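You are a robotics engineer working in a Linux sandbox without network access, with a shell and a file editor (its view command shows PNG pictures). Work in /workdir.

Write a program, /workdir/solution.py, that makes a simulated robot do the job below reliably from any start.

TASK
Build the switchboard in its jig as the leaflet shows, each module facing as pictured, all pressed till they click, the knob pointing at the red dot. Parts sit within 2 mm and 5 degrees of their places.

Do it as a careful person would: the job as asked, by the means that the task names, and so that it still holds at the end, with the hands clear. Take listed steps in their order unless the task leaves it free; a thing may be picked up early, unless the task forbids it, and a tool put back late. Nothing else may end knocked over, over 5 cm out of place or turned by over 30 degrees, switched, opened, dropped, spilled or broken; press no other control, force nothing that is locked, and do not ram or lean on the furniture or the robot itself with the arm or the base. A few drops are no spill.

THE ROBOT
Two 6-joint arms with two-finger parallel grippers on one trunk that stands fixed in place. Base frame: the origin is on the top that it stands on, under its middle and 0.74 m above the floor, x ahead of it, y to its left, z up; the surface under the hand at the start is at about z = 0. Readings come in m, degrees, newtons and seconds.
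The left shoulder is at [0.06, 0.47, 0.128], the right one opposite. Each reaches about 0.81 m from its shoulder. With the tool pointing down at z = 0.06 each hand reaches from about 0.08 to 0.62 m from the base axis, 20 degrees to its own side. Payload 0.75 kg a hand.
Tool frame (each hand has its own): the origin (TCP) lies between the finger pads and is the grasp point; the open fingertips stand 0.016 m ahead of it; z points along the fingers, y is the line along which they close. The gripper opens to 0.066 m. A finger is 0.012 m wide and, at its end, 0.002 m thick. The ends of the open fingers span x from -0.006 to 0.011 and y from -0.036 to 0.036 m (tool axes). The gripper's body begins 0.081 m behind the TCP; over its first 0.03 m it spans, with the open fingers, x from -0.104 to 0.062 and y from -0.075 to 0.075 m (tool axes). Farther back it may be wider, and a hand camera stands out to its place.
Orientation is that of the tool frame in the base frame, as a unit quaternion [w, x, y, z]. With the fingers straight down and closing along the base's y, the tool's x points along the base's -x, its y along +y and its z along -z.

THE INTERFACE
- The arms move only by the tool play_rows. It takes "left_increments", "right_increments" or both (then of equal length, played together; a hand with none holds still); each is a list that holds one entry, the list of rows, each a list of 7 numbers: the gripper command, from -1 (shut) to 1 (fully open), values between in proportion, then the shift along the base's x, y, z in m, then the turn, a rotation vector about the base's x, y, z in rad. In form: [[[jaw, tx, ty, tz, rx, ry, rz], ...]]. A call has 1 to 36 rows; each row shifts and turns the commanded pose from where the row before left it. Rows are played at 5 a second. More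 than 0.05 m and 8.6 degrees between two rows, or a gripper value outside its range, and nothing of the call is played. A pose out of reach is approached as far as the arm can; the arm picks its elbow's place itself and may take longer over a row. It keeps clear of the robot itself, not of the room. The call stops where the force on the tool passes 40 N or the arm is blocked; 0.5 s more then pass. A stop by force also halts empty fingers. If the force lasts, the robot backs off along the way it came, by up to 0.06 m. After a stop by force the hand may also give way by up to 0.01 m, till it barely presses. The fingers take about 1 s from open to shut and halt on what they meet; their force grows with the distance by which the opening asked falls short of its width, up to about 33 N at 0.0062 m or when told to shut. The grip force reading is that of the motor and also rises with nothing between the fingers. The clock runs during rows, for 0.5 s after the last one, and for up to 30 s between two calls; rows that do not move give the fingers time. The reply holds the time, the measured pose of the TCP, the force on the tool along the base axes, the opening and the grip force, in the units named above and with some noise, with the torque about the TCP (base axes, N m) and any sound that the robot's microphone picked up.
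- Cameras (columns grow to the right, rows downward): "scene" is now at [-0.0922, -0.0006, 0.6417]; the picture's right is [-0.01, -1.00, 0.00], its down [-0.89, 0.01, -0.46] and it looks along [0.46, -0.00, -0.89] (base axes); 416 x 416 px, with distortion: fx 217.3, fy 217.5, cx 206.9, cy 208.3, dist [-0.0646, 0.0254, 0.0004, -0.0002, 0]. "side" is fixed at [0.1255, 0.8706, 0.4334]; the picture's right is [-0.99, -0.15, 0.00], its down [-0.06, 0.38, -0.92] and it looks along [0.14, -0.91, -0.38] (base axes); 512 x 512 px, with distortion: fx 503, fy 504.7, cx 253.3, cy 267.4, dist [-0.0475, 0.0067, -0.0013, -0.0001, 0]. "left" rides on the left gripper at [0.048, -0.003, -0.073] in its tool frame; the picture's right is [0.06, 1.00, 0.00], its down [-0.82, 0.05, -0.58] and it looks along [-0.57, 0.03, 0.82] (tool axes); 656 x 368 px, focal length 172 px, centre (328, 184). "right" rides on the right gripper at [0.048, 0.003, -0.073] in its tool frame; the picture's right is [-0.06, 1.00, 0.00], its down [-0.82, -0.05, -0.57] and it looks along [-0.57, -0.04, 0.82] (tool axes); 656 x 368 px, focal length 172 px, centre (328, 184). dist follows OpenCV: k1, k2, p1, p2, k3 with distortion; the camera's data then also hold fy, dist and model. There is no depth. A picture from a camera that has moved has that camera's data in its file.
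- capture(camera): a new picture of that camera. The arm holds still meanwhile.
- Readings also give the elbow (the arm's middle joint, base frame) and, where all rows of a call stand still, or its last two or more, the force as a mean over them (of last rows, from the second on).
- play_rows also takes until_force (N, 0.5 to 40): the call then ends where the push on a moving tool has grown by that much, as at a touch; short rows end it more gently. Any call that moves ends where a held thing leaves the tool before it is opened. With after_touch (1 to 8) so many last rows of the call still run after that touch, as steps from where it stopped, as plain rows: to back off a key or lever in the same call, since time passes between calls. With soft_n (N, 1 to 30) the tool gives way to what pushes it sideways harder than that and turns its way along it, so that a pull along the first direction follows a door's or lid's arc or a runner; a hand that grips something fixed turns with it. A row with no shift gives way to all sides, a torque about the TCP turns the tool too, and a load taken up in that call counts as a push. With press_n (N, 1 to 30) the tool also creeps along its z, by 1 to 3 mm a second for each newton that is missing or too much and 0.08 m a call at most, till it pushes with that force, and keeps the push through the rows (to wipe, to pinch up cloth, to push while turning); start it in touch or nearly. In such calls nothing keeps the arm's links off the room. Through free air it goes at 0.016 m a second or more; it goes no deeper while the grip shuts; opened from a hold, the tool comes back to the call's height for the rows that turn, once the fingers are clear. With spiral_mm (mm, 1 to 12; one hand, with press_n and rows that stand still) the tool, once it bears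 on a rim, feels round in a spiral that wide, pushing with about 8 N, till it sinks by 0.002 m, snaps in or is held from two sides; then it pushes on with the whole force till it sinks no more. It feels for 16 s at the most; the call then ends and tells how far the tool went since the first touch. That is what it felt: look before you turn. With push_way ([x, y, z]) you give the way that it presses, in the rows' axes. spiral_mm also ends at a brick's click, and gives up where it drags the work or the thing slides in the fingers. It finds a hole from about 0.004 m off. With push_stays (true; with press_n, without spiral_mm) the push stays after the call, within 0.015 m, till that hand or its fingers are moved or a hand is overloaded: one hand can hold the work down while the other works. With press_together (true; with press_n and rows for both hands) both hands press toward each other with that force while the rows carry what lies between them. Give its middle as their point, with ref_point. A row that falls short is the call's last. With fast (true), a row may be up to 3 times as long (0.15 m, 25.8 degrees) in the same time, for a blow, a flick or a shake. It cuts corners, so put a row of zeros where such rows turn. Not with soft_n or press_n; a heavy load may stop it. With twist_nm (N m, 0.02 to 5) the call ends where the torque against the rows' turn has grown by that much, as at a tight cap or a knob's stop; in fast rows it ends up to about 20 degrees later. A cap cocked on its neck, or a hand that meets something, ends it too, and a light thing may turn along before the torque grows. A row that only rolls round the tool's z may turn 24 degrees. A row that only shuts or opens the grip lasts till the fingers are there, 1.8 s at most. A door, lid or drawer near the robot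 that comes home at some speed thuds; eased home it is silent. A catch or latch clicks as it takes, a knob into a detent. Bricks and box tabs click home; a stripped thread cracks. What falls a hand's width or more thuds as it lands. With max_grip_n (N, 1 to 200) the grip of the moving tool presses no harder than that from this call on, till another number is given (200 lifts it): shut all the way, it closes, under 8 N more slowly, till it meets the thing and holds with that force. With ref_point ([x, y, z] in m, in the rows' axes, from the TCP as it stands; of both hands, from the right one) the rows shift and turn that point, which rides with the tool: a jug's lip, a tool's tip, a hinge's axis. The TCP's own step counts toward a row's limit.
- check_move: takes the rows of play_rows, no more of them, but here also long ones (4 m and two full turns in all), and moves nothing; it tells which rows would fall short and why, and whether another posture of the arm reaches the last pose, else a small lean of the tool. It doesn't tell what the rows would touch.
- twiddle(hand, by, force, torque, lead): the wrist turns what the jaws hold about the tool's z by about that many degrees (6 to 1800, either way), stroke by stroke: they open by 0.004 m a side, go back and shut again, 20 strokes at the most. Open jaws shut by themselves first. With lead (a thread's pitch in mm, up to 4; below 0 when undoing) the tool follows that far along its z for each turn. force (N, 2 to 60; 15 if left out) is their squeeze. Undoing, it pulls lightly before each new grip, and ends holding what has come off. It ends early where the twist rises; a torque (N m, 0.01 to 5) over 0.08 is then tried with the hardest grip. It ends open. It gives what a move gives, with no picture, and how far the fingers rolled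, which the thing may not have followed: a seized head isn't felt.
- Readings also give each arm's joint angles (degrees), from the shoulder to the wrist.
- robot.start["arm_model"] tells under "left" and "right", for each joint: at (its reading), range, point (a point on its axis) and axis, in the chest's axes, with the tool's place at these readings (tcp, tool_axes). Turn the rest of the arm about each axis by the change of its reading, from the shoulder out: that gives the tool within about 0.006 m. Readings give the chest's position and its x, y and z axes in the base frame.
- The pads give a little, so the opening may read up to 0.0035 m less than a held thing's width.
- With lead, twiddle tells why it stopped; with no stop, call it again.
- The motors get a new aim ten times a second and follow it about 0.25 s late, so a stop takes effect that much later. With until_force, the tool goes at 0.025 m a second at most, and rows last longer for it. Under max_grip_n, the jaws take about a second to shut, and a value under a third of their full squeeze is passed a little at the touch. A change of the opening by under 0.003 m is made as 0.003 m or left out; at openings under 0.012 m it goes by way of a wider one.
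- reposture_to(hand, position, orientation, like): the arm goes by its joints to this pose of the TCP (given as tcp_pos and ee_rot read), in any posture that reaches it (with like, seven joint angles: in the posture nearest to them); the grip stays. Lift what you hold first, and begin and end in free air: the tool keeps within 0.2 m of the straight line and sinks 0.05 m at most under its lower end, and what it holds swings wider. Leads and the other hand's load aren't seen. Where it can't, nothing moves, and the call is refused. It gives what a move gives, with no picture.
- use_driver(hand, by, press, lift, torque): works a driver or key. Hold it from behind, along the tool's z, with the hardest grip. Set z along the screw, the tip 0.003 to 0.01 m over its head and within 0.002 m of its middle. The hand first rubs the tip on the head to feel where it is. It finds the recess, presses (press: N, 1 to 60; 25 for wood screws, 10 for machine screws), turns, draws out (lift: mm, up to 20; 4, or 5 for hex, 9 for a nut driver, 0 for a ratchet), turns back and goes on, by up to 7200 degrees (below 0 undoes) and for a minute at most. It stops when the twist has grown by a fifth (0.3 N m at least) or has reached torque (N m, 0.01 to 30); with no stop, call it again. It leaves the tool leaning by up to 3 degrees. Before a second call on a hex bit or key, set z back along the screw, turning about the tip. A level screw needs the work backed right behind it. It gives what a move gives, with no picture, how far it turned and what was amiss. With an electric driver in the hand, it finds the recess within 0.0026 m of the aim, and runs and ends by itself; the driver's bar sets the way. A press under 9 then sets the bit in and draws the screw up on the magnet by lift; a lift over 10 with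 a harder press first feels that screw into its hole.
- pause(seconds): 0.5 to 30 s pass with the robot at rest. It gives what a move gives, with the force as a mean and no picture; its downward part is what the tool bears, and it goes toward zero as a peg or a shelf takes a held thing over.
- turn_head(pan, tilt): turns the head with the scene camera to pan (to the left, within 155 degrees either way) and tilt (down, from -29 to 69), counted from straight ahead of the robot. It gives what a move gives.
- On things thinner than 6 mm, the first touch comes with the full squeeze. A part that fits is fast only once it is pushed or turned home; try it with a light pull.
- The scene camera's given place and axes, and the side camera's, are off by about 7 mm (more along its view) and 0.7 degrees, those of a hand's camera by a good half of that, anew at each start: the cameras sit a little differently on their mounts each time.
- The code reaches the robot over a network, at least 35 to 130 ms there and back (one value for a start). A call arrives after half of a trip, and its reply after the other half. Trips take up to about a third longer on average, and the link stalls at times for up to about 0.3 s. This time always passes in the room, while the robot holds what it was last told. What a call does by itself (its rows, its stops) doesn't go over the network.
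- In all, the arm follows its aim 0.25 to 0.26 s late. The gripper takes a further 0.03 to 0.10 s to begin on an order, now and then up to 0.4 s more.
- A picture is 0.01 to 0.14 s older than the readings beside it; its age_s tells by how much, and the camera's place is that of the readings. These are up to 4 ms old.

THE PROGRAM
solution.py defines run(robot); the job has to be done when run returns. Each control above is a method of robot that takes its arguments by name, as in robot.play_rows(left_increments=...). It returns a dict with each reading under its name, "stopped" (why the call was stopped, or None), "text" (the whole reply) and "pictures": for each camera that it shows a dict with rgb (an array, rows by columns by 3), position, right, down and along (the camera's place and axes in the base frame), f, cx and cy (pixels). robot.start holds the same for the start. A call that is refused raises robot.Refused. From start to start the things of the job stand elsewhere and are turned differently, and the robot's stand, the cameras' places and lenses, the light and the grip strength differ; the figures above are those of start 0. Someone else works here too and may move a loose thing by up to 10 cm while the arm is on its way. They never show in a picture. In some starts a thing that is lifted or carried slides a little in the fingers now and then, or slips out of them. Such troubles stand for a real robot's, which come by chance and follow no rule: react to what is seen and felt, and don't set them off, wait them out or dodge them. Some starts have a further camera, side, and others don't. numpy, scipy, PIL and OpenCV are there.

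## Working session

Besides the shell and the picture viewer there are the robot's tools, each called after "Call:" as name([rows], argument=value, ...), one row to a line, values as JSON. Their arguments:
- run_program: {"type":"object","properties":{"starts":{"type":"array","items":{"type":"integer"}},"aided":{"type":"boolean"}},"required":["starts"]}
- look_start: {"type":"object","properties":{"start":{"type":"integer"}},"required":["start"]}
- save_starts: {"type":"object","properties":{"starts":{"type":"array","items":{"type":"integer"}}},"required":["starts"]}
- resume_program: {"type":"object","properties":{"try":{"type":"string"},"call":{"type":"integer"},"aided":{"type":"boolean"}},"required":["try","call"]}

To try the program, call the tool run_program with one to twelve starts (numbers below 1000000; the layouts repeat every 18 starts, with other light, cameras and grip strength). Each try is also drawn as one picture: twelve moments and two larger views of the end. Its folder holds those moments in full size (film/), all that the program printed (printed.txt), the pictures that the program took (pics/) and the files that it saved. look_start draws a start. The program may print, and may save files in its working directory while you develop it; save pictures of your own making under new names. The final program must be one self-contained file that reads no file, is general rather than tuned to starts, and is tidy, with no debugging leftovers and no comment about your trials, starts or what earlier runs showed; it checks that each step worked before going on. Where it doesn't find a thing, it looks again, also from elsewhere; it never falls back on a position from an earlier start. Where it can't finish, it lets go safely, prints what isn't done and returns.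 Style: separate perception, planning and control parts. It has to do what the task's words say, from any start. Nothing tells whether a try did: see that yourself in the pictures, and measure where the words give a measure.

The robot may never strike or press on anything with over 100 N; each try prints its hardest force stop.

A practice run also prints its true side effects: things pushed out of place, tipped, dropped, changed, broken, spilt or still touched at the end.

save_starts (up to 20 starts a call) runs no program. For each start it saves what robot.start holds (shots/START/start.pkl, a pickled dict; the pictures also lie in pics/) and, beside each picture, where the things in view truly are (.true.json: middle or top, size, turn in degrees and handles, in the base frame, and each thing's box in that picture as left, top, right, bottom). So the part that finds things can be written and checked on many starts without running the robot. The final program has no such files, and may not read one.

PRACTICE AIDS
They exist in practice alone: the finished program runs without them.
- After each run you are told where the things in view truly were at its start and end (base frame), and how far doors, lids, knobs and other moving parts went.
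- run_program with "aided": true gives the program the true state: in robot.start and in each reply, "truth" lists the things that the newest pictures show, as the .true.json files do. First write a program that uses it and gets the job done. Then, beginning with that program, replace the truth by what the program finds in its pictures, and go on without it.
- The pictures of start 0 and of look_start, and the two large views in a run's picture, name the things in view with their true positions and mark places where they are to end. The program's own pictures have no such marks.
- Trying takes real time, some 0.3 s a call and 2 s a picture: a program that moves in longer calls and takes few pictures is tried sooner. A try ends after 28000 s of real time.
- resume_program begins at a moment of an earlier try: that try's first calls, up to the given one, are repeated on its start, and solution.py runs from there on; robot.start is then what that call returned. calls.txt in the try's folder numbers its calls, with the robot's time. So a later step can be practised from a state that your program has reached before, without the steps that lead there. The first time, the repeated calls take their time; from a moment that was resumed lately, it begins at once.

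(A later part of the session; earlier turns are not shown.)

Call:
run_program(starts=[0,1])

```text
start 0: the program crashed; ended at 168 s after 101 calls; force stops 1, the hardest at 40 N; side effects: board indicator is still touched; picture: runs/012_start0/film.png
truly, at the start (base frame, m): module grid middle [0.228, 0.243, 0.005], turned 94.0 degrees; pilot light middle [0.222, -0.102, 0.011], turned -67.0 degrees; rocker switch middle [0.31, -0.195, 0.011], turned -166.0 degrees; rocker switch middle [0.371, -0.369, 0.011], turned -105.0 degrees; rocker switch middle [0.471, -0.175, 0.011], turned -147.0 degrees; fan regulator middle [0.13, -0.191, 0.019], turned 57.0 degrees; outlet module middle [0.192, -0.292, 0.015], turned 153.0 degrees; regulator knob middle [0.404, -0.283, 0.007], turned -153.0 degrees; face plate middle [0.48, 0.301, 0.005], turned -120.0 degrees; switchboard leaflet middle [0.633, -0.078, 0.133], turned -95.0 degrees
truly, at the end (base frame, m): module grid middle [0.339, -0.03, 0.035], turned -90.0 degrees; pilot light middle [0.005, 0.148, 0.16], turned -12.0 degrees; rocker switch middle [0.31, -0.195, 0.011], turned -166.0 degrees; rocker switch middle [0.371, -0.369, 0.011], turned -105.0 degrees; rocker switch middle [0.471, -0.175, 0.011], turned -147.0 degrees; fan regulator middle [0.13, -0.191, 0.019], turned 57.0 degrees; outlet module middle [0.192, -0.292, 0.015], turned 153.0 degrees; regulator knob middle [0.404, -0.283, 0.007], turned -153.0 degrees; face plate middle [0.48, 0.301, 0.005], turned -120.0 degrees
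pilot: stopped in row 17 (right hand): the force on the tool passed its limit at 40 N (the readings are from after the stop); the commanded pose is now the measured one
pilot: the pilot is not in the fingers as it should be
pilot: the pilot is not in the fingers as it should be
pilot: the pilot is not in the fingers as it should be
pilot: the pilot is not in the fingers as it should be
pilot: the pilot is not in the fingers as it should be
pilot: the pilot is not in the fingers as it should be
pilot: the pilot is not in the fingers as it should be
pilot: the pilot is not in the fingers as it should be
pilot: the pilot is not in the fingers as it should be
pilot: no clear way
pilot: no clear way
pilot: no clear way
Not done: pilot, rocker, rocker, rocker, regulator, outlet, plate, knob (the pilot could not be fitted)
Traceback (most recent call last):
  File "solution.py", line 1970, in run
    try: _plain_run(R)
         ~~~~~~~~~~^^^
  File "solution.py", line 1884, in run
    job.stand_back()
    ~~~~~~~~~~~~~~^^
  File "solution.py", line 1833, in stand_back
    self.driver.park(arm)
    ~~~~~~~~~~~~~~~~^^^^^
  File "solution.py", line 1495, in park
    self._drive(arm, pose(arm.chain.shoulder * (1, 1, 0) + (0.25, 0, 0.26), DOWN), arm.jaw)
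    ~~~~~~~~~~~^^^^^^^^^^^^^^^^^^^^^^^^^^^^^^^^^^^^^^^^^^^^^^^^^^^^^^^^^^^^^^^^^^^^^^^^^^^^
  File "solution.py", line 1505, in _drive
    raise Mishap("no clear way")
<run_path>.Mishap: no clear way

start 1: the program crashed; ended at 172 s after 105 calls; force stops 1, the hardest at 45 N; side effects: none; picture: runs/012_start1/film.png
truly, at the start (base frame, m): module grid middle [0.196, 0.241, 0.005], turned 167.0 degrees; pilot light middle [0.445, -0.025, 0.011], turned -74.0 degrees; rocker switch middle [0.175, -0.074, 0.011], turned -167.0 degrees; rocker switch middle [0.185, -0.318, 0.011], turned -54.0 degrees; rocker switch middle [0.344, -0.167, 0.011], turned -36.0 degrees; fan regulator middle [0.272, -0.401, 0.019], turned 167.0 degrees; outlet module middle [0.329, -0.26, 0.015], turned -13.0 degrees; regulator knob middle [0.413, -0.182, 0.007], turned 56.0 degrees; face plate middle [0.437, 0.157, 0.005], turned 84.0 degrees; switchboard leaflet middle [0.62, 0.029, 0.133], turned -86.0 degrees
truly, at the end (base frame, m): module grid middle [0.288, 0.02, 0.035], turned -90.0 degrees; pilot light middle [0.257, 0.19, 0.011], turned -114.0 degrees; rocker switch middle [0.175, -0.074, 0.011], turned -167.0 degrees; rocker switch middle [0.185, -0.318, 0.011], turned -54.0 degrees; rocker switch middle [0.344, -0.167, 0.011], turned -36.0 degrees; fan regulator middle [0.272, -0.401, 0.019], turned 167.0 degrees; outlet module middle [0.329, -0.26, 0.015], turned -13.0 degrees; regulator knob middle [0.413, -0.182, 0.007], turned 56.0 degrees; face plate middle [0.437, 0.157, 0.005], turned 84.0 degrees; switchboard leaflet middle [0.62, 0.029, 0.133], turned -86.0 degrees
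pilot: the pilot is not where it was
pilot: stopped in row 3 (left hand): the force on the tool passed its limit at 45 N (the readings are from after the stop); the commanded pose is now the measured one
pilot: no clear way
pilot: no clear way
pilot: no clear way
pilot: no clear way
pilot: no clear way
pilot: no clear way
pilot: no clear way
pilot: no clear way
pilot: no clear way
pilot: no clear way
Not done: pilot, rocker, rocker, rocker, regulator, outlet, plate, knob (the pilot could not be fitted)
Traceback (most recent call last):
  File "solution.py", line 1970, in run
    try: _plain_run(R)
         ~~~~~~~~~~^^^
  File "solution.py", line 1884, in run
    job.stand_back()
    ~~~~~~~~~~~~~~^^
  File "solution.py", line 1833, in stand_back
    self.driver.park(arm)
    ~~~~~~~~~~~~~~~~^^^^^
  File "solution.py", line 1495, in park
    self._drive(arm, pose(arm.chain.shoulder * (1, 1, 0) + (0.25, 0, 0.26), DOWN), arm.jaw)
    ~~~~~~~~~~~^^^^^^^^^^^^^^^^^^^^^^^^^^^^^^^^^^^^^^^^^^^^^^^^^^^^^^^^^^^^^^^^^^^^^^^^^^^^
  File "solution.py", line 1505, in _drive
    raise Mishap("no clear way")
<run_path>.Mishap: no clear way
```

```bash
cd /workdir && ls && ls src tmp runs && wc -l src/* && cat b.sh build.py
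```

```text
b.sh
build.py
d3
d5
d5_0
d5_4
d5_9
pics
runs
shots
solution.py
src
start0
tmp
runs:
002_start0
003_start0
004_start0
005_start0
005_start4
005_start9
006_start0
006_start7
007_start14
008_start0
008_start3
009_start0
010_start0
011_start0
012_start0
012_start1

src:
a_head.py
b_shape.py
c_parts.py
d_vision.py
e_search.py
e_track.py
f_chain.py
g1_planning.py
g2_bench.py
h_arm.py
i_job.py

tmp:
P.pkl
a.png
an.py
b.png
c1.py
c2.py
c3.py
c4.py
c5.py
dev.py
dump.py
dv.py
e1.py
e2.py
e3.py
e4.py
fits.pkl
kin.py
kobs.pkl
lib0.py
m.py
m0.png
m1.png
m2.png
mont.py
o1
o2
ov.py
p1.py
p2.py
pm.py
rec.py
replay.py
t1.py
t10.py
t2.py
t3.py
t4.py
t5.py
t6.py
t7.py
t8.py
t9.py
xlib.py
zoom.py
   85 src/a_head.py
  144 src/b_shape.py
  110 src/c_parts.py
  208 src/d_vision.py
  206 src/e_search.py
   42 src/e_track.py
   98 src/f_chain.py
  363 src/g1_planning.py
   74 src/g2_bench.py
  126 src/h_arm.py
  408 src/i_job.py
 1864 total
#!/bin/bash
# b.sh [run upto] : development build
cd /workdir
if [ -n "$1" ]; then echo "REPLAY=('$1',$2)" > tmp/replay.py; else echo "REPLAY=None" > tmp/replay.py; fi
python3 build.py tmp/rec.py tmp/replay.py tmp/dev.py && python3 -c "import ast;ast.parse(open('solution.py').read())"
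import sys,glob
# build.py [extra files...]  -> solution.py
names=sorted(glob.glob('/workdir/src/*.py'))+sys.argv[1:]
open('/workdir/solution.py','w').write('\n\n'.join(open(n).read() for n in names))
```

```bash
cd /workdir && cat src/a_head* src/b_shape* src/c_parts*
```

```text
"""Builds the switchboard in its jig with two soft arms and their hand cameras."""
from copy import copy
from functools import cache, cached_property

import cv2
import numpy as np
from scipy.spatial.transform import Rotation

MM = 1e-3
DEG = np.pi / 180
X, Y, Z = np.eye(3)


# ======================================================================================
# Geometry: poses are 4 x 4 matrices, lengths metres, angles radians
# ======================================================================================

def turn(vector):
    """The rotation matrix of a rotation vector."""
    return Rotation.from_rotvec(vector).as_matrix()


def turn_vector(matrix):
    """The rotation vector of a rotation matrix."""
    return Rotation.from_matrix(matrix).as_rotvec()


def pose(position=(0, 0, 0), rotation=np.eye(3)):
    """A pose, or an array of poses from arrays of positions and rotations."""
    position = np.asarray(position, float)
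    result = np.zeros(np.broadcast_shapes(position.shape[:-1], rotation.shape[:-2]) + (4, 4))
    result[..., :3, :3], result[..., :3, 3], result[..., 3, 3] = rotation, position, 1
    return result


def flat_pose(x, y, z, yaw):
    return pose((x, y, z), turn(Z * yaw))


def inverse(frame):
    return pose(-frame[:3, :3].T @ frame[:3, 3], frame[:3, :3].T)


def carry(frame, points):
    return np.asarray(points) @ frame[:3, :3].T + frame[:3, 3]


def difference(target, source):
    """The shift and turn, along the base axes, that take source to target."""
    rotation = target[..., :3, :3] @ np.swapaxes(source[..., :3, :3], -1, -2)
    return np.concatenate([target[..., :3, 3] - source[..., :3, 3], turn_vector(rotation)], axis=-1)


def moved(frame, step):
    """The frame after a shift and a turn about its own origin, both along the base axes."""
    return pose(frame[..., :3, 3] + step[..., :3], turn(step[..., 3:]) @ frame[..., :3, :3])


def shifted(frame, shift):
    return pose(frame[..., :3, 3] + shift, frame[..., :3, :3])


def straight_path(start, end, stride, swing=6 * DEG):
    """Poses from just after start to end, at most a stride and a swing apart."""
    step = difference(end, start)
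    count = int(np.ceil(max(length(step[:3]) / stride, length(step[3:]) / swing, 1)))
    return moved(start, np.outer(np.arange(1, count + 1) / count, step))


def yaw_of(frame):
    """The heading of a thing, taken from its y axis, which is level in every resting pose."""
    return np.arctan2(-frame[0, 1], frame[1, 1])


def wrap(angle, period=2 * np.pi):
    return (angle + period / 2) % period - period / 2


def unit(vectors):
    vectors = np.asarray(vectors, float)
    return vectors / np.maximum(np.linalg.norm(vectors, axis=-1, keepdims=True), 1e-12)


def length(vector):
    return float(np.linalg.norm(vector))
# ======================================================================================
# Shapes: things are sets of painted convex prisms
# ======================================================================================

# A paint's colour; its tint (see View.tints) facing up and in shade; how far these tints stray.
PAINTS = {
    "table": ((58, 100, 80), (0.04, 0.01, -0.05), (0.04, 0.01, -0.05), (0.14, 0.06, 0.30)),
    "white": ((185, 190, 186), (0.40, 0.13, 1.00), (0.35, 0.10, 0.50), (0.10, 0.06, 0.30)),
    "dark": ((40, 42, 48), (0.34, 0.18, -0.50), (0.22, 0.08, -1.20), (0.13, 0.08, 0.30)),
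    "red": ((135, 35, 35), (1.60, 0.10, -0.10), (1.50, 0.03, -0.70), (0.35, 0.15, 0.45)),
    "grey": ((108, 116, 126), (0.36, 0.20, 0.30), (0.10, 0.11, -0.80), (0.08, 0.05, 0.30)),
    "cream": ((200, 192, 150), (0.48, -0.06, 0.70), (0.32, -0.20, -0.40), (0.08, 0.06, 0.25)),
    "wood": ((140, 108, 62), (0.64, -0.24, 0.15), (0.73, -0.55, -0.50), (0.10, 0.14, 0.30)),
    "blue": ((42, 68, 120), (0.18, 0.47, 0.05), (0.30, 0.35, -0.80), (0.14, 0.10, 0.30)),
    "finger": ((12, 13, 13), (0.30, 0.10, -1.30), (0.30, 0.10, -1.30), (0.20, 0.10, 0.40)),
}
PAINT_INDEX = {name: index for index, name in enumerate(PAINTS)}
PAINT_COLOURS, LIT_TINTS, SHADED_TINTS, TINT_SPREADS = (np.array(column) for column in zip(*PAINTS.values()))
TABLE, TABLE_HUE = PAINT_INDEX["table"], np.array([-0.48, -0.17])


class Prism:
    """A convex solid between two outlines (anticlockwise, in mm) at heights zs, with round edges."""

    def __init__(self, lower, upper, zs, paint, fillet=0.0, frame=np.eye(4)):
        count = len(lower)
        rings = [np.c_[outline, np.full(count, z)] for outline, z in zip((lower, upper), zs)]
        self.corners = carry(frame, np.vstack(rings) * MM)
        self.paint = PAINT_INDEX[paint]
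        self.fillet = fillet * MM
        sides = [(i, (i + 1) % count) for i in range(count)]
        self.faces = [[i, j, j + count, i + count] for i, j in sides]
        self.faces += [list(range(count))[::-1], list(range(count, 2 * count))]
        first = self.corners[[face[:3] for face in self.faces]]
        self.normals = unit(np.cross(first[:, 1] - first[:, 0], first[:, 2] - first[:, 1]))
        self.offsets = np.sum(self.normals * first[:, 0], axis=1)
        self.edges = []
        for i, j in sides:
            self.edges += [(i, j, i, count), (i + count, j + count, i, count + 1), (j, j + count, i, j)]

    def placed(self, frame):
        other = copy(self)
        other.corners, other.normals = carry(frame, self.corners), self.normals @ frame[:3, :3].T
        other.offsets = self.offsets + other.normals @ frame[:3, 3]
        return other

    def distance(self, points):
        """About how far outside an array of points lies; negative inside."""
        beyond = points @ self.normals.T - self.offsets
        return np.linalg.norm(np.maximum(beyond, 0), axis=-1) + np.minimum(beyond.max(axis=-1), 0)

    def hides(self, eye, points, margin):
        """Which points the prism, grown by a margin, covers as seen from the eye."""
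        slope = (points - eye) @ self.normals.T
        reach = (self.offsets + margin - self.normals @ eye) / np.where(slope == 0, 1e-12, slope)
        return np.where(slope < 0, reach, 0).max(axis=-1) < np.where(slope < 0, np.inf, reach).min(axis=-1)


def rectangle(xs, ys):
    (x0, x1), (y0, y1) = sorted(xs), sorted(ys)
    return [(x0, y0), (x1, y0), (x1, y1), (x0, y1)]


def box(xs, ys, zs, paint, fillet=0.0, frame=np.eye(4)):
    return Prism(rectangle(xs, ys), rectangle(xs, ys), zs, paint, fillet, frame)


def disc(centre, diameter, zs, paint, sides=10, fillet=0.0):
    angles = np.arange(sides) * 2 * np.pi / sides
    radius = diameter / 2 / np.cos(np.pi / sides)
    outline = np.c_[np.cos(angles), np.sin(angles)] * radius + centre
    return Prism(outline, outline, zs, paint, fillet)


def span(size):
    return -size / 2, size / 2


def beam(start, end, width):
    """A square bar of a width in mm between two points."""
    along = unit(np.subtract(end, start))
    across = unit(np.cross(along, X if abs(along[0]) < 0.9 else Y))
    frame = pose(start, np.c_[across, np.cross(along, across), along])
    return box(span(width), span(width), (0, length(np.subtract(end, start)) / MM), "dark", frame=frame)


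class Shape:
    """Prisms joined into one rigid thing, with points sampled along all their edges."""

    def __init__(self, prisms, spacing=2.0):
        self.prisms = prisms
        self.normals = np.vstack([prism.normals for prism in prisms])
        self.offsets = np.concatenate([prism.offsets for prism in prisms])
        self.first_face = np.cumsum([0] + [len(prism.normals) for prism in prisms])[:-1]
        self.face_paint = np.concatenate([np.full(len(p.normals), p.paint) for p in prisms])
        self.corners = np.vstack([prism.corners for prism in prisms])
        self.centre, self.half = (self.corners.min(0) + self.corners.max(0)) / 2, np.ptp(self.corners, axis=0) / 2
        self.radius = np.linalg.norm(self.corners - self.centre, axis=1).max()
        self.hull = box(*np.c_[self.corners.min(0), self.corners.max(0)] / MM, "dark")
        samples = []
        for prism in prisms:
            for i, j, left, right in prism.edges:
                edge = prism.corners[j] - prism.corners[i]
                if length(edge) < 0.4 * MM:
                    continue
                count = max(1, round(length(edge) / (spacing * MM)))
                for share in (np.arange(count) + 0.5) / count:
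                    samples.append(np.r_[prism.corners[i] + share * edge, unit(edge),
                                         prism.normals[left], prism.normals[right], prism.fillet])
        self.points, self.tangents, self.left, self.right, self.fillets = np.split(
            np.array(samples), [3, 6, 9, 12], axis=1)

    def keep_edges(self, wanted):
        self.points, self.tangents, self.left, self.right, self.fillets = (
            column[wanted] for column in (self.points, self.tangents, self.left, self.right, self.fillets))

    def cast(self, origin, rays):
        """For unit rays from one origin: the distance to the shape (inf: a miss), the face hit."""
        distance, face = np.full(len(rays), np.inf), np.zeros(len(rays), int)
        towards = self.centre - origin
        near = np.flatnonzero(towards @ towards - (rays @ towards) ** 2 < self.radius ** 2)
        if len(near) == 0:
            return distance, face
        slope = rays[near] @ self.normals.T
        slope[np.abs(slope) < 1e-12] = 1e-12
        reach = (self.offsets - self.normals @ origin) / slope
        entering = np.where(slope < 0, reach, -np.inf)
        enter = np.maximum.reduceat(entering, self.first_face, axis=1)
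        leave = np.minimum.reduceat(np.where(slope > 0, reach, np.inf), self.first_face, axis=1)
        distance[near] = np.where((enter < leave) & (enter > 0), enter, np.inf).min(axis=1)
        face[near] = np.argmax(entering == distance[near, None], axis=1)
        return distance, face

    def edge_points(self, eye):
        """Where the edge samples appear from the eye, allowing for the rounding; which face it."""
        sight = eye - self.points
        left_seen = np.sum(self.left * sight, axis=1) > 0
        right_seen = np.sum(self.right * sight, axis=1) > 0
        outward = unit(self.left + self.right)
        grazing = unit(np.cross(self.tangents, sight))
        grazing *= np.sign(np.sum(grazing * outward, axis=1, keepdims=True))
        bulge = np.where((left_seen & right_seen)[:, None], outward, grazing)
        inset = outward / np.sum(outward * self.left, axis=1, keepdims=True)
        return self.points + self.fillets * (bulge - inset), left_seen | right_seen
# ======================================================================================
# The parts, in mm, each standing on z = 0 and facing +y as in the leaflet
# ======================================================================================

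PITCH, SLOT_DEPTH, DIVIDER = 23.0, 42.3, 2.65
GRID_SIZE, PLATE_SIZE, PLATE_WINDOW = (208.0, 73.5, 10.0), (218.0, 86.0, 9.0), (185.0, 46.7)
JIG_SIZE, RAIL_TOP, STOP_TOP = (269.0, 115.2, 10.5), 30.0, 36.8
BODY_HEIGHT, MODULE_HEIGHT, MODULE_LENGTH, NARROW, WIDE = 18.2, 30.0, 45.0, 22.2, 45.2
KNOB_WIDTH, KNOB_HEIGHT, SHAFT_TOP = 25.0, 13.5, 38.0
LEAFLET_SIZE, LEAFLET_LEAN = (420.0, 300.0), pose(rotation=turn(X * -28 * DEG))
FINGER_TIP, FINGER_MIDDLE = 16.0, 3.4
FULL_OPENING = 66 * MM


def frame_prisms(size, window, paint):
    zs = (0, size[2])
    return ([box(span(size[0]), (s * window[1] / 2, s * size[1] / 2), zs, paint) for s in (1, -1)]
            + [box((s * window[0] / 2, s * size[0] / 2), span(window[1]), zs, paint) for s in (1, -1)])


def grid_prisms():
    dividers = [box(np.add(span(DIVIDER), k * PITCH), span(SLOT_DEPTH), (0, GRID_SIZE[2]), "grey")
                for k in (-3, -2, -1, 0, 2)]
    return frame_prisms(GRID_SIZE, (8 * PITCH - DIVIDER, SLOT_DEPTH), "grey") + dividers


def jig_prisms():
    prisms = [box(span(JIG_SIZE[0]), span(JIG_SIZE[1]), (2.5, JIG_SIZE[2]), "wood", 1.2)]
    for s in (1, -1):
        prisms.append(box(span(230), (s * 23.5, s * 48.0), (JIG_SIZE[2], RAIL_TOP + 0.7), "wood", 1.2))
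        for t in (1, -1):
            prisms.append(box((t * 104.6, t * 115.7), (s * 24, s * 47.7), (RAIL_TOP + 0.7, STOP_TOP), "blue", 2))
            prisms.append(box((t * 85.1, t * 104.6), (s * 37.3, s * 47.7), (RAIL_TOP + 0.7, STOP_TOP), "blue", 2))
    return prisms


def module_prisms(width):
    return [box(span(width), span(MODULE_LENGTH), (BODY_HEIGHT, MODULE_HEIGHT), "white", 0.3),
            box(span(width - 3), span(41.3), (0, BODY_HEIGHT), "dark", 0.3)]


def printed_dot(centre, diameter, paint):
    return disc(centre, diameter, (MODULE_HEIGHT, MODULE_HEIGHT + 0.1), paint)


def make_shapes():
    paddle = pose((0, 0, 32.6 * MM), turn(X * 3.9 * DEG))
    scale = [printed_dot((-17.5 * np.sin(k * np.pi / 3), 17.5 * np.cos(k * np.pi / 3)), 1.2 + 0.5 * k, "dark")
             for k in range(2, 6)]
    return {
        "jig": Shape(jig_prisms(), 3.0),
        "grid": Shape(grid_prisms(), 3.0),
        "plate": Shape(frame_prisms(PLATE_SIZE, PLATE_WINDOW, "cream"), 3.0),
        "pilot": Shape(module_prisms(NARROW) + [box(span(14), span(27.8), (30, 32.2), "red", 0.3)], 1.5),
        "rocker": Shape(module_prisms(NARROW) + [
            box(span(16.5), span(38.6), (-4, 0), "white", 0.3, paddle),
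            box(span(10), (11.4, 17.7), (0, 0.1), "red", 0, paddle)], 1.5),
        "regulator": Shape(module_prisms(WIDE) + scale + [
            disc((0, 0), 5.6, (MODULE_HEIGHT, SHAFT_TOP), "dark", 12),
            printed_dot((0, 17.5), 4.5, "red")], 1.5),
        "outlet": Shape(module_prisms(WIDE) + [
            printed_dot((0, 12), 8, "dark"),
            printed_dot((9.6, -9.2), 5.6, "dark"), printed_dot((-9.6, -9.2), 5.6, "dark")], 1.5),
        "knob": Shape([disc((0, 0), KNOB_WIDTH, (0, KNOB_HEIGHT), "dark", 32, 0.8),
                       box(span(2.6), (1.0, 11.6), (KNOB_HEIGHT, KNOB_HEIGHT + 0.4), "white")], 1.0),
    }


def finger_prisms(opening):
    """The wedges of both fingers in the tool frame."""
    half = opening / 2 / MM
    return [Prism(rectangle((-16.6, 16.0), (s * (half + 4.2), s * (half + 21.2))),
                  rectangle((-1.5, 8.3), (s * half, s * (half + 1.7))), (-25, FINGER_TIP), "finger")
            for s in (1, -1)]


def knuckle_prisms(opening):
    """The thick roots of the fingers, which fill much of a hand camera's picture."""
    half = opening / 2 / MM
    return [Prism(rectangle((-30, 25), (s * (half + 6), s * (half + 70))),
                  rectangle((-16.6, 19), (s * (half + 3), s * (half + 70))), (-66, -22), "finger")
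            for s in (1, -1)]


SHAPES = make_shapes()
NARROW_KINDS, WIDE_KINDS = ("rocker", "pilot"), ("outlet", "regulator")
MODULE_KINDS = NARROW_KINDS + WIDE_KINDS
RESTS = {"upright": np.eye(3), "left side": turn(Y * 85 * DEG), "right side": turn(Y * -85 * DEG),
         "near end": turn(X * 85 * DEG), "far end": turn(X * -85 * DEG), "face down": turn(Y * np.pi)}


def resting(kind, rest, places, yaws):
    """The poses of a part that rests with its middle over the given places (x, y, z of its support)."""
    shape, rotation = SHAPES[kind], RESTS[rest]
    lift = np.r_[-(rotation @ shape.centre)[:2], -(shape.corners @ rotation[2]).min()]
    return pose(places, turn(np.multiply.outer(yaws, Z))) @ pose(lift, rotation)


def rest_of(frame):
    """The name of the resting pose that is nearest to a pose."""
    return max(RESTS, key=lambda rest: RESTS[rest][2] @ frame[2, :3])


def lookalikes(kind):
    """The kinds, each with a turn about z, that share their outline with a kind."""
    if kind in WIDE_KINDS:
        return [(other, quarter * np.pi / 2) for other in WIDE_KINDS for quarter in range(4)]
    if kind in NARROW_KINDS:
        return [("pilot", 0), ("rocker", 0), ("rocker", np.pi)]
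    return [(kind, 0), (kind, np.pi)] if kind == "grid" else [(kind, 0)]
```

```bash
cd /workdir && cat src/d_vision* src/e_search* src/e_track*
```

```text
# ======================================================================================
# Perception: cameras and the fitting of shapes to the edges in a picture
# ======================================================================================

class View:
    """A picture with the pose (x right, y down, z along) and the lens of its camera."""

    def __init__(self, picture, frame=None):
        self.rgb = np.asarray(picture["rgb"], np.float32)
        axes = np.array([picture["right"], picture["down"], picture["along"]], float).T
        stated = pose(picture["position"], Rotation.from_matrix(axes).as_matrix())
        self.frame = stated if frame is None else frame
        self.focal = np.array([picture["f"], picture.get("fy", picture["f"])], float)
        self.middle = np.array([picture["cx"], picture["cy"]], float) - 0.5
        self.distortion = np.array(picture.get("dist", np.zeros(5)), float)
        self.hidden = np.zeros(self.rgb.shape[:2], np.uint8)
        self.eye = self.frame[:3, 3]

    @cached_property
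    def tints(self):
        """Red and blue against green, and brightness, as logarithms relative to the green table."""
        image = np.log(cv2.GaussianBlur(self.rgb, (0, 0), 0.6) + 8)
        hue, brightness = image[..., [0, 2]] - image[..., [1]], image.mean(axis=2)
        table_hue = TABLE_HUE
        for tolerance in (0.22, 0.15):
            table = (np.linalg.norm(hue - table_hue, axis=2) < tolerance) & (self.hidden == 0) & (brightness > 3.3)
            table_hue = np.median(hue[table], axis=0) if table.any() else table_hue
        usual = np.median(brightness[table] if table.any() else brightness)
        total, weight = (cv2.GaussianBlur(np.float32(table * layer), (0, 0), 15) for layer in (brightness, 1))
        return np.float32(np.dstack([hue - table_hue, brightness - (total + 0.02 * usual) / (weight + 0.02)]))

    def project(self, points):
        local = (np.asarray(points) - self.eye) @ self.frame[:3, :3]
        flat = local[..., :2] / np.maximum(local[..., 2:], 1e-4)
        if self.distortion.any():
            k1, k2, p1, p2, k3 = self.distortion
            x, y = flat[..., 0], flat[..., 1]
            r2 = np.minimum(x * x + y * y, 4.0)
            gain = 1 + r2 * (k1 + r2 * (k2 + r2 * k3))
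            flat = np.stack([x * gain + 2 * p1 * x * y + p2 * (r2 + 2 * x * x),
                             y * gain + 2 * p2 * x * y + p1 * (r2 + 2 * y * y)], axis=-1)
        return flat * self.focal + self.middle

    def rays(self, pixels):
        flat = (np.asarray(pixels, float).reshape(-1, 2) - self.middle) / self.focal
        if self.distortion.any():
            flat = cv2.undistortPoints(flat[:, None], np.eye(3), self.distortion)[:, 0]
        return unit(np.c_[flat, np.ones(len(flat))]) @ self.frame[:3, :3].T

    def sample(self, pixels, image=None):
        """Colours at an array of pixel positions whose last axis is (column, row)."""
        image = self.rgb if image is None else image
        where = pixels.reshape(len(pixels), -1, 2).astype(np.float32)
        values = cv2.remap(image, where, None, cv2.INTER_LINEAR, borderMode=cv2.BORDER_REPLICATE)
        return values.reshape(pixels.shape[:-1] + image.shape[2:])

    def tints_at(self, points):
        """The tints seen at an array of points, and which of the points are in sight."""
        pixels = self.project(points)
        return self.sample(pixels, self.tints), self.shows(pixels)

    def shows(self, pixels, margin=2):
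        """Which pixel positions lie in the picture and are not hidden by the fingers."""
        rows, columns = self.hidden.shape
        u, v = np.round(pixels[..., 0]), np.round(pixels[..., 1])
        inside = (u >= margin) & (u < columns - margin) & (v >= margin) & (v < rows - margin)
        u, v = np.clip(u, 0, columns - 1).astype(int), np.clip(v, 0, rows - 1).astype(int)
        return inside & (self.hidden[v, u] == 0)


def shade(normal_z):
    """How bright a face looks under light from above, by the upward part of its normal."""
    return 0.58 + 0.42 * np.clip(normal_z, -0.3, 1)


def trace(eye, rays, things):
    """Distance, paint and upward part of the normal of what the rays meet; a miss is the table."""
    distance = np.full(len(rays), np.inf)
    paint, upward = np.full(len(rays), TABLE), np.ones(len(rays))
    for shape, frame in things:
        reach, face = shape.cast(carry(inverse(frame), eye), rays @ frame[:3, :3])
        nearer = reach < distance
        distance[nearer] = reach[nearer]
        paint[nearer] = shape.face_paint[face[nearer]]
        upward[nearer] = shape.normals[face[nearer]] @ frame[2, :3]
    return distance, paint, upward


class Outline:
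    """The edge samples of a shape that a view should show as clean steps in colour."""

    def __init__(self, view, shape, frame, others=(), least_contrast=20.0):
        points, facing = shape.edge_points(carry(inverse(frame), view.eye))
        pixels = view.project(carry(frame, points))
        index = np.flatnonzero(facing & view.shows(pixels))
        self.index, self.points, self.tangents = index, points[index], shape.tangents[index]
        self.contrast = np.zeros((len(index), 3))
        if len(index) == 0:
            return
        pixels, across = self.in_picture(view, frame)
        offsets = np.array([-1.8, -0.7, 0.0, 0.7, 1.8])
        probes = pixels[:, None] + offsets[:, None] * across[:, None]
        distance, paint, upward = trace(view.eye, view.rays(probes), [(shape, frame), *others])
        colour = (PAINT_COLOURS[paint] * shade(upward)[:, None]).reshape(len(index), len(offsets), 3)
        own = np.linalg.norm(carry(frame, self.points) - view.eye, axis=1)
        in_sight = distance.reshape(len(index), -1)[:, 2] > own - 1.0 * MM - 2 * shape.fillets[index, 0]
        self.contrast = colour[:, -1] - colour[:, 0]
        step = np.linalg.norm(self.contrast, axis=1)
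        mixed = (np.linalg.norm(colour[:, 0] - colour[:, 1], axis=1)
                 + np.linalg.norm(colour[:, 3] - colour[:, 4], axis=1))
        keep = in_sight & (step > least_contrast) & (mixed < 0.6 * step)
        keep &= view.shows(probes).all(axis=1)
        self.index, self.points = self.index[keep], self.points[keep]
        self.tangents, self.contrast = self.tangents[keep], self.contrast[keep]

    def __len__(self):
        return len(self.points)

    def in_picture(self, view, frame):
        """The samples' pixel positions and the directions across their edges."""
        pixels = view.project(carry(frame, self.points))
        along = unit(view.project(carry(frame, self.points + 0.2 * MM * self.tangents)) - pixels)
        return pixels, np.c_[-along[:, 1], along[:, 0]]

    def search(self, view, frame, reach):
        """How far across each sample the picture's matching edge lies, and how clear it is."""
        pixels, across = self.in_picture(view, frame)
        steps = np.arange(-reach - 1.5, reach + 1.51, 0.5)
        along = np.c_[across[:, 1], -across[:, 0]]
        line = pixels[:, None] + steps[:, None] * across[:, None]
        colours = sum(view.sample(line + side * along[:, None]) for side in (-1, 0, 1)) / 3
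        change = colours[:, 4:] + colours[:, 3:-1] - colours[:, 1:-3] - colours[:, :-4]
        steps = steps[2:-2]
        matching = np.sum(change * unit(self.contrast)[:, None], axis=2)
        response = np.maximum(matching, 0) ** 2 / (np.linalg.norm(change, axis=2) + 1e-6)
        response *= view.shows(line[:, 2:-2], margin=0)
        is_peak = (response[:, 1:-1] >= response[:, :-2]) & (response[:, 1:-1] > response[:, 2:])
        expected = np.linalg.norm(self.contrast, axis=1)
        clarity = response[:, 1:-1] / (response[:, 1:-1] + 0.3 * expected[:, None] + 4)
        merit = is_peak * clarity * np.exp(-0.5 * (steps[1:-1] / reach) ** 2)
        best, rows = merit.argmax(axis=1), np.arange(len(pixels))
        before, at, after = (response[rows, best + k] for k in range(3))
        fraction = 0.5 * (before - after) / np.minimum(before - 2 * at + after, -1e-6)
        offset = steps[best + 1] + 0.5 * np.clip(fraction, -0.5, 0.5)
        return offset, np.where(merit[rows, best] > 0, clarity[rows, best], 0.0)

    def slopes(self, view, frame):
        """How each sample moves across its edge, in pixels, with a shift and turn of the shape."""
        pixels, across = self.in_picture(view, frame)
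        world = carry(frame, self.points)
        by_shift = np.stack([np.sum((view.project(world + 1e-5 * axis) - pixels) * across, axis=1)
                             for axis in np.eye(3)], axis=1) / 1e-5
        return np.c_[by_shift, np.cross(world - frame[:3, 3], by_shift)]


class Fit:
    """A fitted pose, its information matrix and the share of the outline that agrees with it."""

    def __init__(self, frame, information=np.zeros((6, 6)), agreement=0.0, count=0):
        self.frame, self.information, self.agreement, self.count = frame, information, agreement, count


def fit_edges(view, shape, guess, doubt, others=(), reaches=(8, 5, 3, 2)):
    """Moves the shape from the guess, within its doubt (a covariance), onto the picture's edges."""
    frame, prior = guess, np.linalg.inv(doubt)
    fit = Fit(guess)
    for reach in reaches:
        outline = Outline(view, shape, frame, others)
        if len(outline) < 8:
            return Fit(guess)
        for _ in range(2):
            offset, clarity = outline.search(view, frame, reach)
            slopes = outline.slopes(view, frame)
            back, step = difference(guess, frame), np.zeros(6)
            worth = clarity ** 2 / 0.4 ** 2 * min(1.0, 60 / len(outline))
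            for scale in np.geomspace(reach, max(0.5, reach / 4), 5):
                weight = worth / (1 + ((offset - slopes @ step) / scale) ** 2) ** 2
                information = slopes.T @ (weight[:, None] * slopes)
                step = np.linalg.solve(information + prior, slopes.T @ (weight * offset) + prior @ back)
            frame = moved(frame, step)
        agrees = (np.abs(offset - slopes @ step) < 0.9) & (clarity > 0.35)
        fit = Fit(frame, information, float(agrees.mean()), len(outline))
    return fit


def spread(shift, tilt, yaw=None, height=None):
    """The covariance of a pose from its standard deviations."""
    yaw, height = tilt if yaw is None else yaw, shift if height is None else height
    return np.diag(np.square([shift, shift, height, tilt, tilt, yaw]))


def hide_fingers(view, tool, opening):
    """Marks the pixels behind the fingers of the hand that carries the camera."""
    for prism in finger_prisms(opening) + knuckle_prisms(opening):
        corners = np.clip(view.project(carry(tool, prism.corners)), -5000, 5000)
        cv2.fillConvexPoly(view.hidden, cv2.convexHull(np.round(corners).astype(np.int32)), 1)
    view.hidden = cv2.dilate(view.hidden, np.ones((5, 5), np.uint8))


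def find_mount(picture, stated_mount, opening):
    """Where a hand camera truly sits in its tool frame, judged by the outline of the fingers."""
    view = View(picture, stated_mount)
    fingers = Shape(finger_prisms(opening), 1.5)
    fingers.keep_edges(fingers.points[:, 2] > np.where(fingers.points[:, 0] < 0, -22, -12) * MM)
    fits = [fit_edges(view, fingers, pose((x * MM, y * MM, 0)), spread(6 * MM, 0.15 * DEG), reaches=(10, 7, 4, 2))
            for x in (0, -4, 4) for y in (0, -4, 4)]
    best = max(fits, key=lambda fit: fit.agreement)
    return inverse(best.frame) @ stated_mount, best.agreement
# ======================================================================================
# Perception: searching a picture for things by their paints
# ======================================================================================

class Part:
    """A thing on the bench: its kind, its pose and how well its last picture bore them out."""

    def __init__(self, kind, frame, score=0.0):
        self.kind, self.frame, self.score = kind, frame, score

    @property
    def shape(self):
        return SHAPES[self.kind]

    @property
    def middle(self):
        return carry(self.frame, self.shape.centre)

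    @property
    def solid(self):
        return self.shape, self.frame

    @property
    def hull(self):
        return self.shape.hull.placed(self.frame)


def likeness(tints, paint, lit=True):
    """From 0 to 1, how well tints suit a paint; paint and lit may be arrays like the tints."""
    expected = np.where(np.asarray(lit)[..., None], LIT_TINTS[paint], SHADED_TINTS[paint])
    return 1 / (1 + (np.sum(((tints - expected) / TINT_SPREADS[paint]) ** 2, axis=-1) / 5) ** 2)


def greenness(tints):
    """From 0 to 1, how surely tints are those of the table, whose sheen varies."""
    return np.clip((0.24 - tints[..., 0]) / 0.1, 0, 1) * np.clip((0.25 - tints[..., 1]) / 0.1, 0, 1)


def lattice(low, high, cell, height):
    """Points on a level plane, rows along x and columns along y."""
    xs, ys = (np.arange(a, b, cell) for a, b in zip(low, high))
    return np.stack(np.broadcast_arrays(xs[:, None], ys, height), axis=-1)


def sweep(view, kind, frames, reach, cell):
    """Slides a kind from each of these poses by up to reach in x and y; the best fits come first."""
    shape = SHAPES[kind]
    corners = np.array([carry(frame, shape.corners) for frame in frames]).reshape(-1, 3)
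    height = np.percentile(corners[:, 2], 70)
    cast = view.eye + (corners - view.eye) * (height - view.eye[2]) / np.minimum(corners[:, 2:] - view.eye[2], -0.02)
    steps, rim = int(reach / cell) + 1, 3
    pad = (steps + rim) * cell
    points = lattice(cast.min(0)[:2] - pad, cast.max(0)[:2] + pad, cell, height)
    tints, seen = view.tints_at(points)
    inner = points[steps:-steps, steps:-steps]
    rays = unit(inner.reshape(-1, 3) - view.eye)
    layers, found = {}, []
    not_table = np.float32(seen * (1 - greenness(tints)))
    for frame in frames:
        _, paint, upward = (a.reshape(inner.shape[:2]) for a in trace(view.eye, rays, [(shape, frame)]))
        covered = np.uint8(paint != TABLE)
        around = cv2.dilate(covered, np.ones((2 * rim + 1,) * 2)) - cv2.dilate(covered, np.ones((3, 3)))
        score = -0.5 * cv2.matchTemplate(not_table, np.float32(around), cv2.TM_CCORR)
        code = (2 * paint + (upward > 0.6)) * covered
        for key in np.unique(code[code > 0]):
            if key not in layers:
                layers[key] = np.float32(seen * (2 * likeness(tints, key // 2, key % 2 == 1) - 0.8))
            score += cv2.matchTemplate(layers[key], np.float32(code == key), cv2.TM_CCORR)
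        best = np.unravel_index(score.argmax(), score.shape)
        found.append(Part(kind, shifted(frame, np.r_[np.subtract(best, steps) * cell, 0]), score[best] * cell ** 2))
    return sorted(found, key=lambda part: -part.score)


def paint_score(view, part, others=()):
    """The pixels that bear a part out less those against it, and how many it should cover."""
    corners = view.project(carry(part.frame, part.shape.corners))
    low, high = np.clip([corners.min(0), corners.max(0) + 1], 0, view.hidden.shape[::-1]).astype(int)
    stride = 1 + int(np.prod(high - low) > 20000)
    pixels = np.stack(np.meshgrid(*(np.arange(a, b, stride) for a, b in zip(low, high))), axis=-1).reshape(-1, 2)
    pixels = pixels[view.shows(pixels)]
    if len(pixels) == 0:
        return 0.0, 0
    rays = view.rays(pixels)
    distance, paint, upward = trace(view.eye, rays, [part.solid])
    own = distance < trace(view.eye, rays, others)[0]
    tints, paint = view.tints[pixels[own, 1], pixels[own, 0]], paint[own]
    match = np.maximum(likeness(tints, paint, upward[own] > 0.6), 0.9 * likeness(tints, paint, upward[own] <= 0.6))
    return float(np.sum(2 * match - 1)) * stride ** 2, int(own.sum()) * stride ** 2


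def read_marks(view, part, others=(), loyalty=0.0):
    """Of the part's lookalikes, the one whose marks the view shows, and its lead in pixels."""
    options = [Part(kind, part.frame @ flat_pose(0, 0, 0, angle)) for kind, angle in lookalikes(part.kind)]
    for option in options:
        same = option.kind == part.kind and np.allclose(option.frame, part.frame)
        option.score = paint_score(view, option, others)[0] + loyalty * same
    options.sort(key=lambda option: -option.score)
    return options[0], options[0].score - options[1].score if len(options) > 1 else np.inf


def recognise(view, kinds, place, reach, others=(), rests=("upright", "left side")):
    """The part of one of these kinds that is best seen within reach of a place, or None."""
    guesses = []
    for kind in kinds:
        big = SHAPES[kind].radius > 0.05
        yaws = np.arange(0, 360, 4 if big else 15) * DEG
        for rest in rests if kind in MODULE_KINDS else ["upright"]:
            alike = 4 if kind == "outlet" and rest == "upright" else 2 if rest == "upright" and kind != "knob" else 1
            frames = resting(kind, rest, place, yaws[:len(yaws) // alike + 1])
            guesses += sweep(view, kind, frames, reach, (4 if big else 2.5 if kind != "knob" else 1.2) * MM)[:2]
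    best = None
    for guess in sorted(guesses, key=lambda part: -part.score)[:4]:
        doubt = spread(4 * MM, 2 * DEG, 10 * DEG, 3 * MM)
        for reaches in ((6, 4, 3), (4, 3, 2)):
            guess = read_marks(view, guess, others)[0]
            fit = fit_edges(view, guess.shape, guess.frame, doubt, others, reaches)
            guess.frame = fit.frame
        guess.score, area = paint_score(view, guess, others)
        if fit.agreement > 0.55 and guess.score > 0.15 * area > 0 and (best is None or guess.score > best.score):
            best = guess
    return best


def find_large(view, kind, middle, reach):
    """The jig, grid or plate in a view from afar, standing on the table, or None."""
    rough = sweep(view, kind, resting(kind, "upright", middle, np.arange(0, 180, 4) * DEG), reach, 5 * MM)[0]
    yaws = yaw_of(rough.frame) + np.arange(-6, 7, 1.5) * DEG
    near = sweep(view, kind, resting(kind, "upright", rough.frame[:3, 3], yaws), 0.03, 2.5 * MM)[0]
    fit = fit_edges(view, near.shape, near.frame, spread(5 * MM, 0.3 * DEG, 3 * DEG, 0.5 * MM), reaches=(3, 2, 2))
    near.frame = flat_pose(*fit.frame[:2, 3], 0, yaw_of(fit.frame))
    return near if fit.agreement > 0.6 and near.score > 0 else None


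def find_leaflet(view, jig):
    """The pose of the foot of the leaflet, y pointing away from the jig, which it faces; or None."""
    along = np.linspace(-0.2, 0.2, 15)
    sheet = np.r_[[(x, 0, 0.012) for x in along], [(x, 0, z) for x in (-0.203, 0.203) for z in (0.03, 0.06, 0.1)]]
    table = [(x, -0.012, 0) for x in along] + [(x, y, 0) for x in (-0.224, 0.224) for y in (0, 0.01, 0.02)]
    points = np.r_[carry(LEAFLET_LEAN, sheet), table]
    shifts = lattice((-0.3, 0.08), (0.3, 0.5), 8 * MM, 0).reshape(-1, 1, 3)
    best, foot = 0.4, None
    for side in (0, np.pi):
        front = jig @ flat_pose(0, 0, 0, side)
        for yaw in np.arange(-18, 19, 3) * DEG:
            tints, seen = view.tints_at(carry(front, points @ turn(Z * yaw).T + shifts))
            green = greenness(tints)
            paper = (1 - green) * np.clip(0.6 + tints[..., 2], 0, 1)
            score = (np.mean((seen * paper)[:, :len(sheet)], axis=1) * np.mean((seen * green)[:, len(sheet):], axis=1))
            if score.max() > best:
                best, foot = score.max(), front @ flat_pose(*shifts[score.argmax(), 0], yaw)
    if foot is None:
        return None
    shape = Shape([box(span(LEAFLET_SIZE[0]), (0, 1), (0, LEAFLET_SIZE[1]), "white", frame=LEAFLET_LEAN)], 5.0)
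    shape.keep_edges(shape.points[:, 2] < 0.1)
    fit = fit_edges(view, shape, foot, spread(15 * MM, 0.1 * DEG, 3 * DEG, 0.2 * MM), reaches=(6, 4, 3, 2))
    return fit.frame if fit.agreement > 0.5 else foot


class TopView:
    """A view laid out on the table, less what known prisms cover: where it is bare, what stands on it."""

    CELL = 3 * MM

    def __init__(self, view, known, low=(-0.25, -0.75), high=(0.75, 0.75)):
        self.points = lattice(low, high, self.CELL, 0.012)
        tints, seen = view.tints_at(self.points)
        self.open = seen.copy()
        for prism in known:
            self.open[self.open] = ~prism.hides(view.eye, self.points[self.open], 6 * MM)
        self.bare = np.float32(seen * greenness(tints))
        patches = cv2.morphologyEx(np.uint8(cv2.blur(self.bare, (5, 5)) > 0.7), cv2.MORPH_OPEN, np.ones((9, 9)))
        self.table = np.zeros_like(patches)
        if patches.any():
            cv2.fillConvexPoly(self.table, cv2.convexHull(cv2.findNonZero(patches)), 1)
        ground = cv2.medianBlur(np.uint8(np.clip(128 + 100 * tints * self.open[..., None], 0, 255)), 35)
        contrast = tints - (ground - 128.0) / 100
        self.light = np.clip(contrast[..., 2] - 0.2, 0, 0.6) * (1 - self.bare) / 0.6
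        self.dark = np.clip(contrast[..., 0] / 0.2, 0, 1) * np.clip(0.3 - contrast[..., 2] / 0.4, 0, 1)

    def _mean(self, layer, inner, outer):
        """The mean of a layer over the open ground in a ring round each cell."""
        count = int(outer / self.CELL)
        distance = np.hypot(*np.mgrid[-count:count + 1, -count:count + 1]) * self.CELL
        ring = np.float32((distance >= inner) & (distance <= outer))
        total, weight = (cv2.filter2D(np.float32(self.open * values), -1, ring) for values in (layer, 1))
        return total / np.maximum(weight, (0.3 if inner else 0.7) * ring.sum())

    def _peaks(self, score, least):
        score = cv2.GaussianBlur(score * self.table, (0, 0), 1.5)
        peaks = np.argwhere((score == cv2.dilate(score, np.ones((19, 19)))) & (score > least))
        return [(float(score[i, j]), self.points[i, j] * (1, 1, 0)) for i, j in peaks]

    def table_places(self, spacing):
        """Evenly spaced places that lie well within the table."""
        inside = cv2.erode(self.table, np.ones((41, 41)), borderValue=0) > 0
        step = round(spacing / self.CELL)
        return self.points[::step, ::step][inside[::step, ::step]] * (1, 1, 0)

    def light_specks(self):
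        """Scores and places of what may be modules."""
        return self._peaks(self._mean(self.light, 0, 0.018) * self._mean(self.bare, 0.04, 0.052) ** 2, 0.04)

    def dark_specks(self):
        """Scores and places of what may be the knob."""
        alone = (1 - np.minimum(8 * self._mean(self.light, 0, 0.03), 0.8)) * cv2.erode(self.table, np.ones((13, 13)))
        return self._peaks(self._mean(self.dark, 0, 0.012) * self._mean(self.bare, 0.021, 0.03) ** 2 * alone, 0.04)
def settled(frame):
    """The pose with its tilt taken out, if it is close to a resting pose."""
    up = frame[:3, :3] @ RESTS[rest_of(frame)][2]
    return pose(frame[:3, 3], turn(np.cross(up, Z)) @ frame[:3, :3]) if up[2] > np.cos(8 * DEG) else frame


def refit(view, part, doubt, reach, others=()):
    """The part as a view shows it within reach of where it was, its marks read anew; or None."""
    sight = unit(part.middle - view.eye)
    across = unit(np.cross(sight, view.frame[:3, 0]))
    best, best_agreement = None, 0.0
    for radius in np.arange(0, reach + 1e-6, 7 * MM):
        for angle in np.linspace(0, 2 * np.pi, 1 + int(radius / (1.2 * MM)), endpoint=False):
            guess = shifted(part.frame, radius * turn(sight * angle) @ across)
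            fit = fit_edges(view, part.shape, guess, doubt, others, (10, 7, 4, 3, 2))
            if fit.agreement > 0.45:
                found = Part(part.kind, fit.frame)
                found.score, area = paint_score(view, found, others)
                if found.score > 0.1 * area > 0 and (best is None or found.score > best.score):
                    best, best_agreement = found, fit.agreement
        if best_agreement > 0.8:
            break
    if best is None:
        return None
    best = read_marks(view, best, others, loyalty=12)[0]
    fit = fit_edges(view, best.shape, best.frame, doubt, others, (3, 2))
    return Part(best.kind, fit.frame, fit.agreement) if fit.agreement > 0.55 else None


def find_jig_closely(view, guess, rough):
    """The best fit of the jig in a hand camera's view, from guesses round a pose."""
    doubt = spread(20 * MM, 5 * DEG) if rough else spread(8 * MM, 3 * DEG)
    best = Fit(guess)
    for radius in (0, 15 * MM, 30 * MM):
        for yaw in (0, 6 * DEG, -6 * DEG):
            for angle in np.arange(0, 360, 60 if radius else 360) * DEG:
                step = np.array([radius * np.cos(angle), radius * np.sin(angle), 0, 0, 0, yaw])
                fit = fit_edges(view, SHAPES["jig"], moved(guess, step), doubt, reaches=(12, 8, 5, 3, 2))
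                best = max(best, fit, key=lambda each: each.agreement)
                if best.agreement > 0.88:
                    return best
    return best
```

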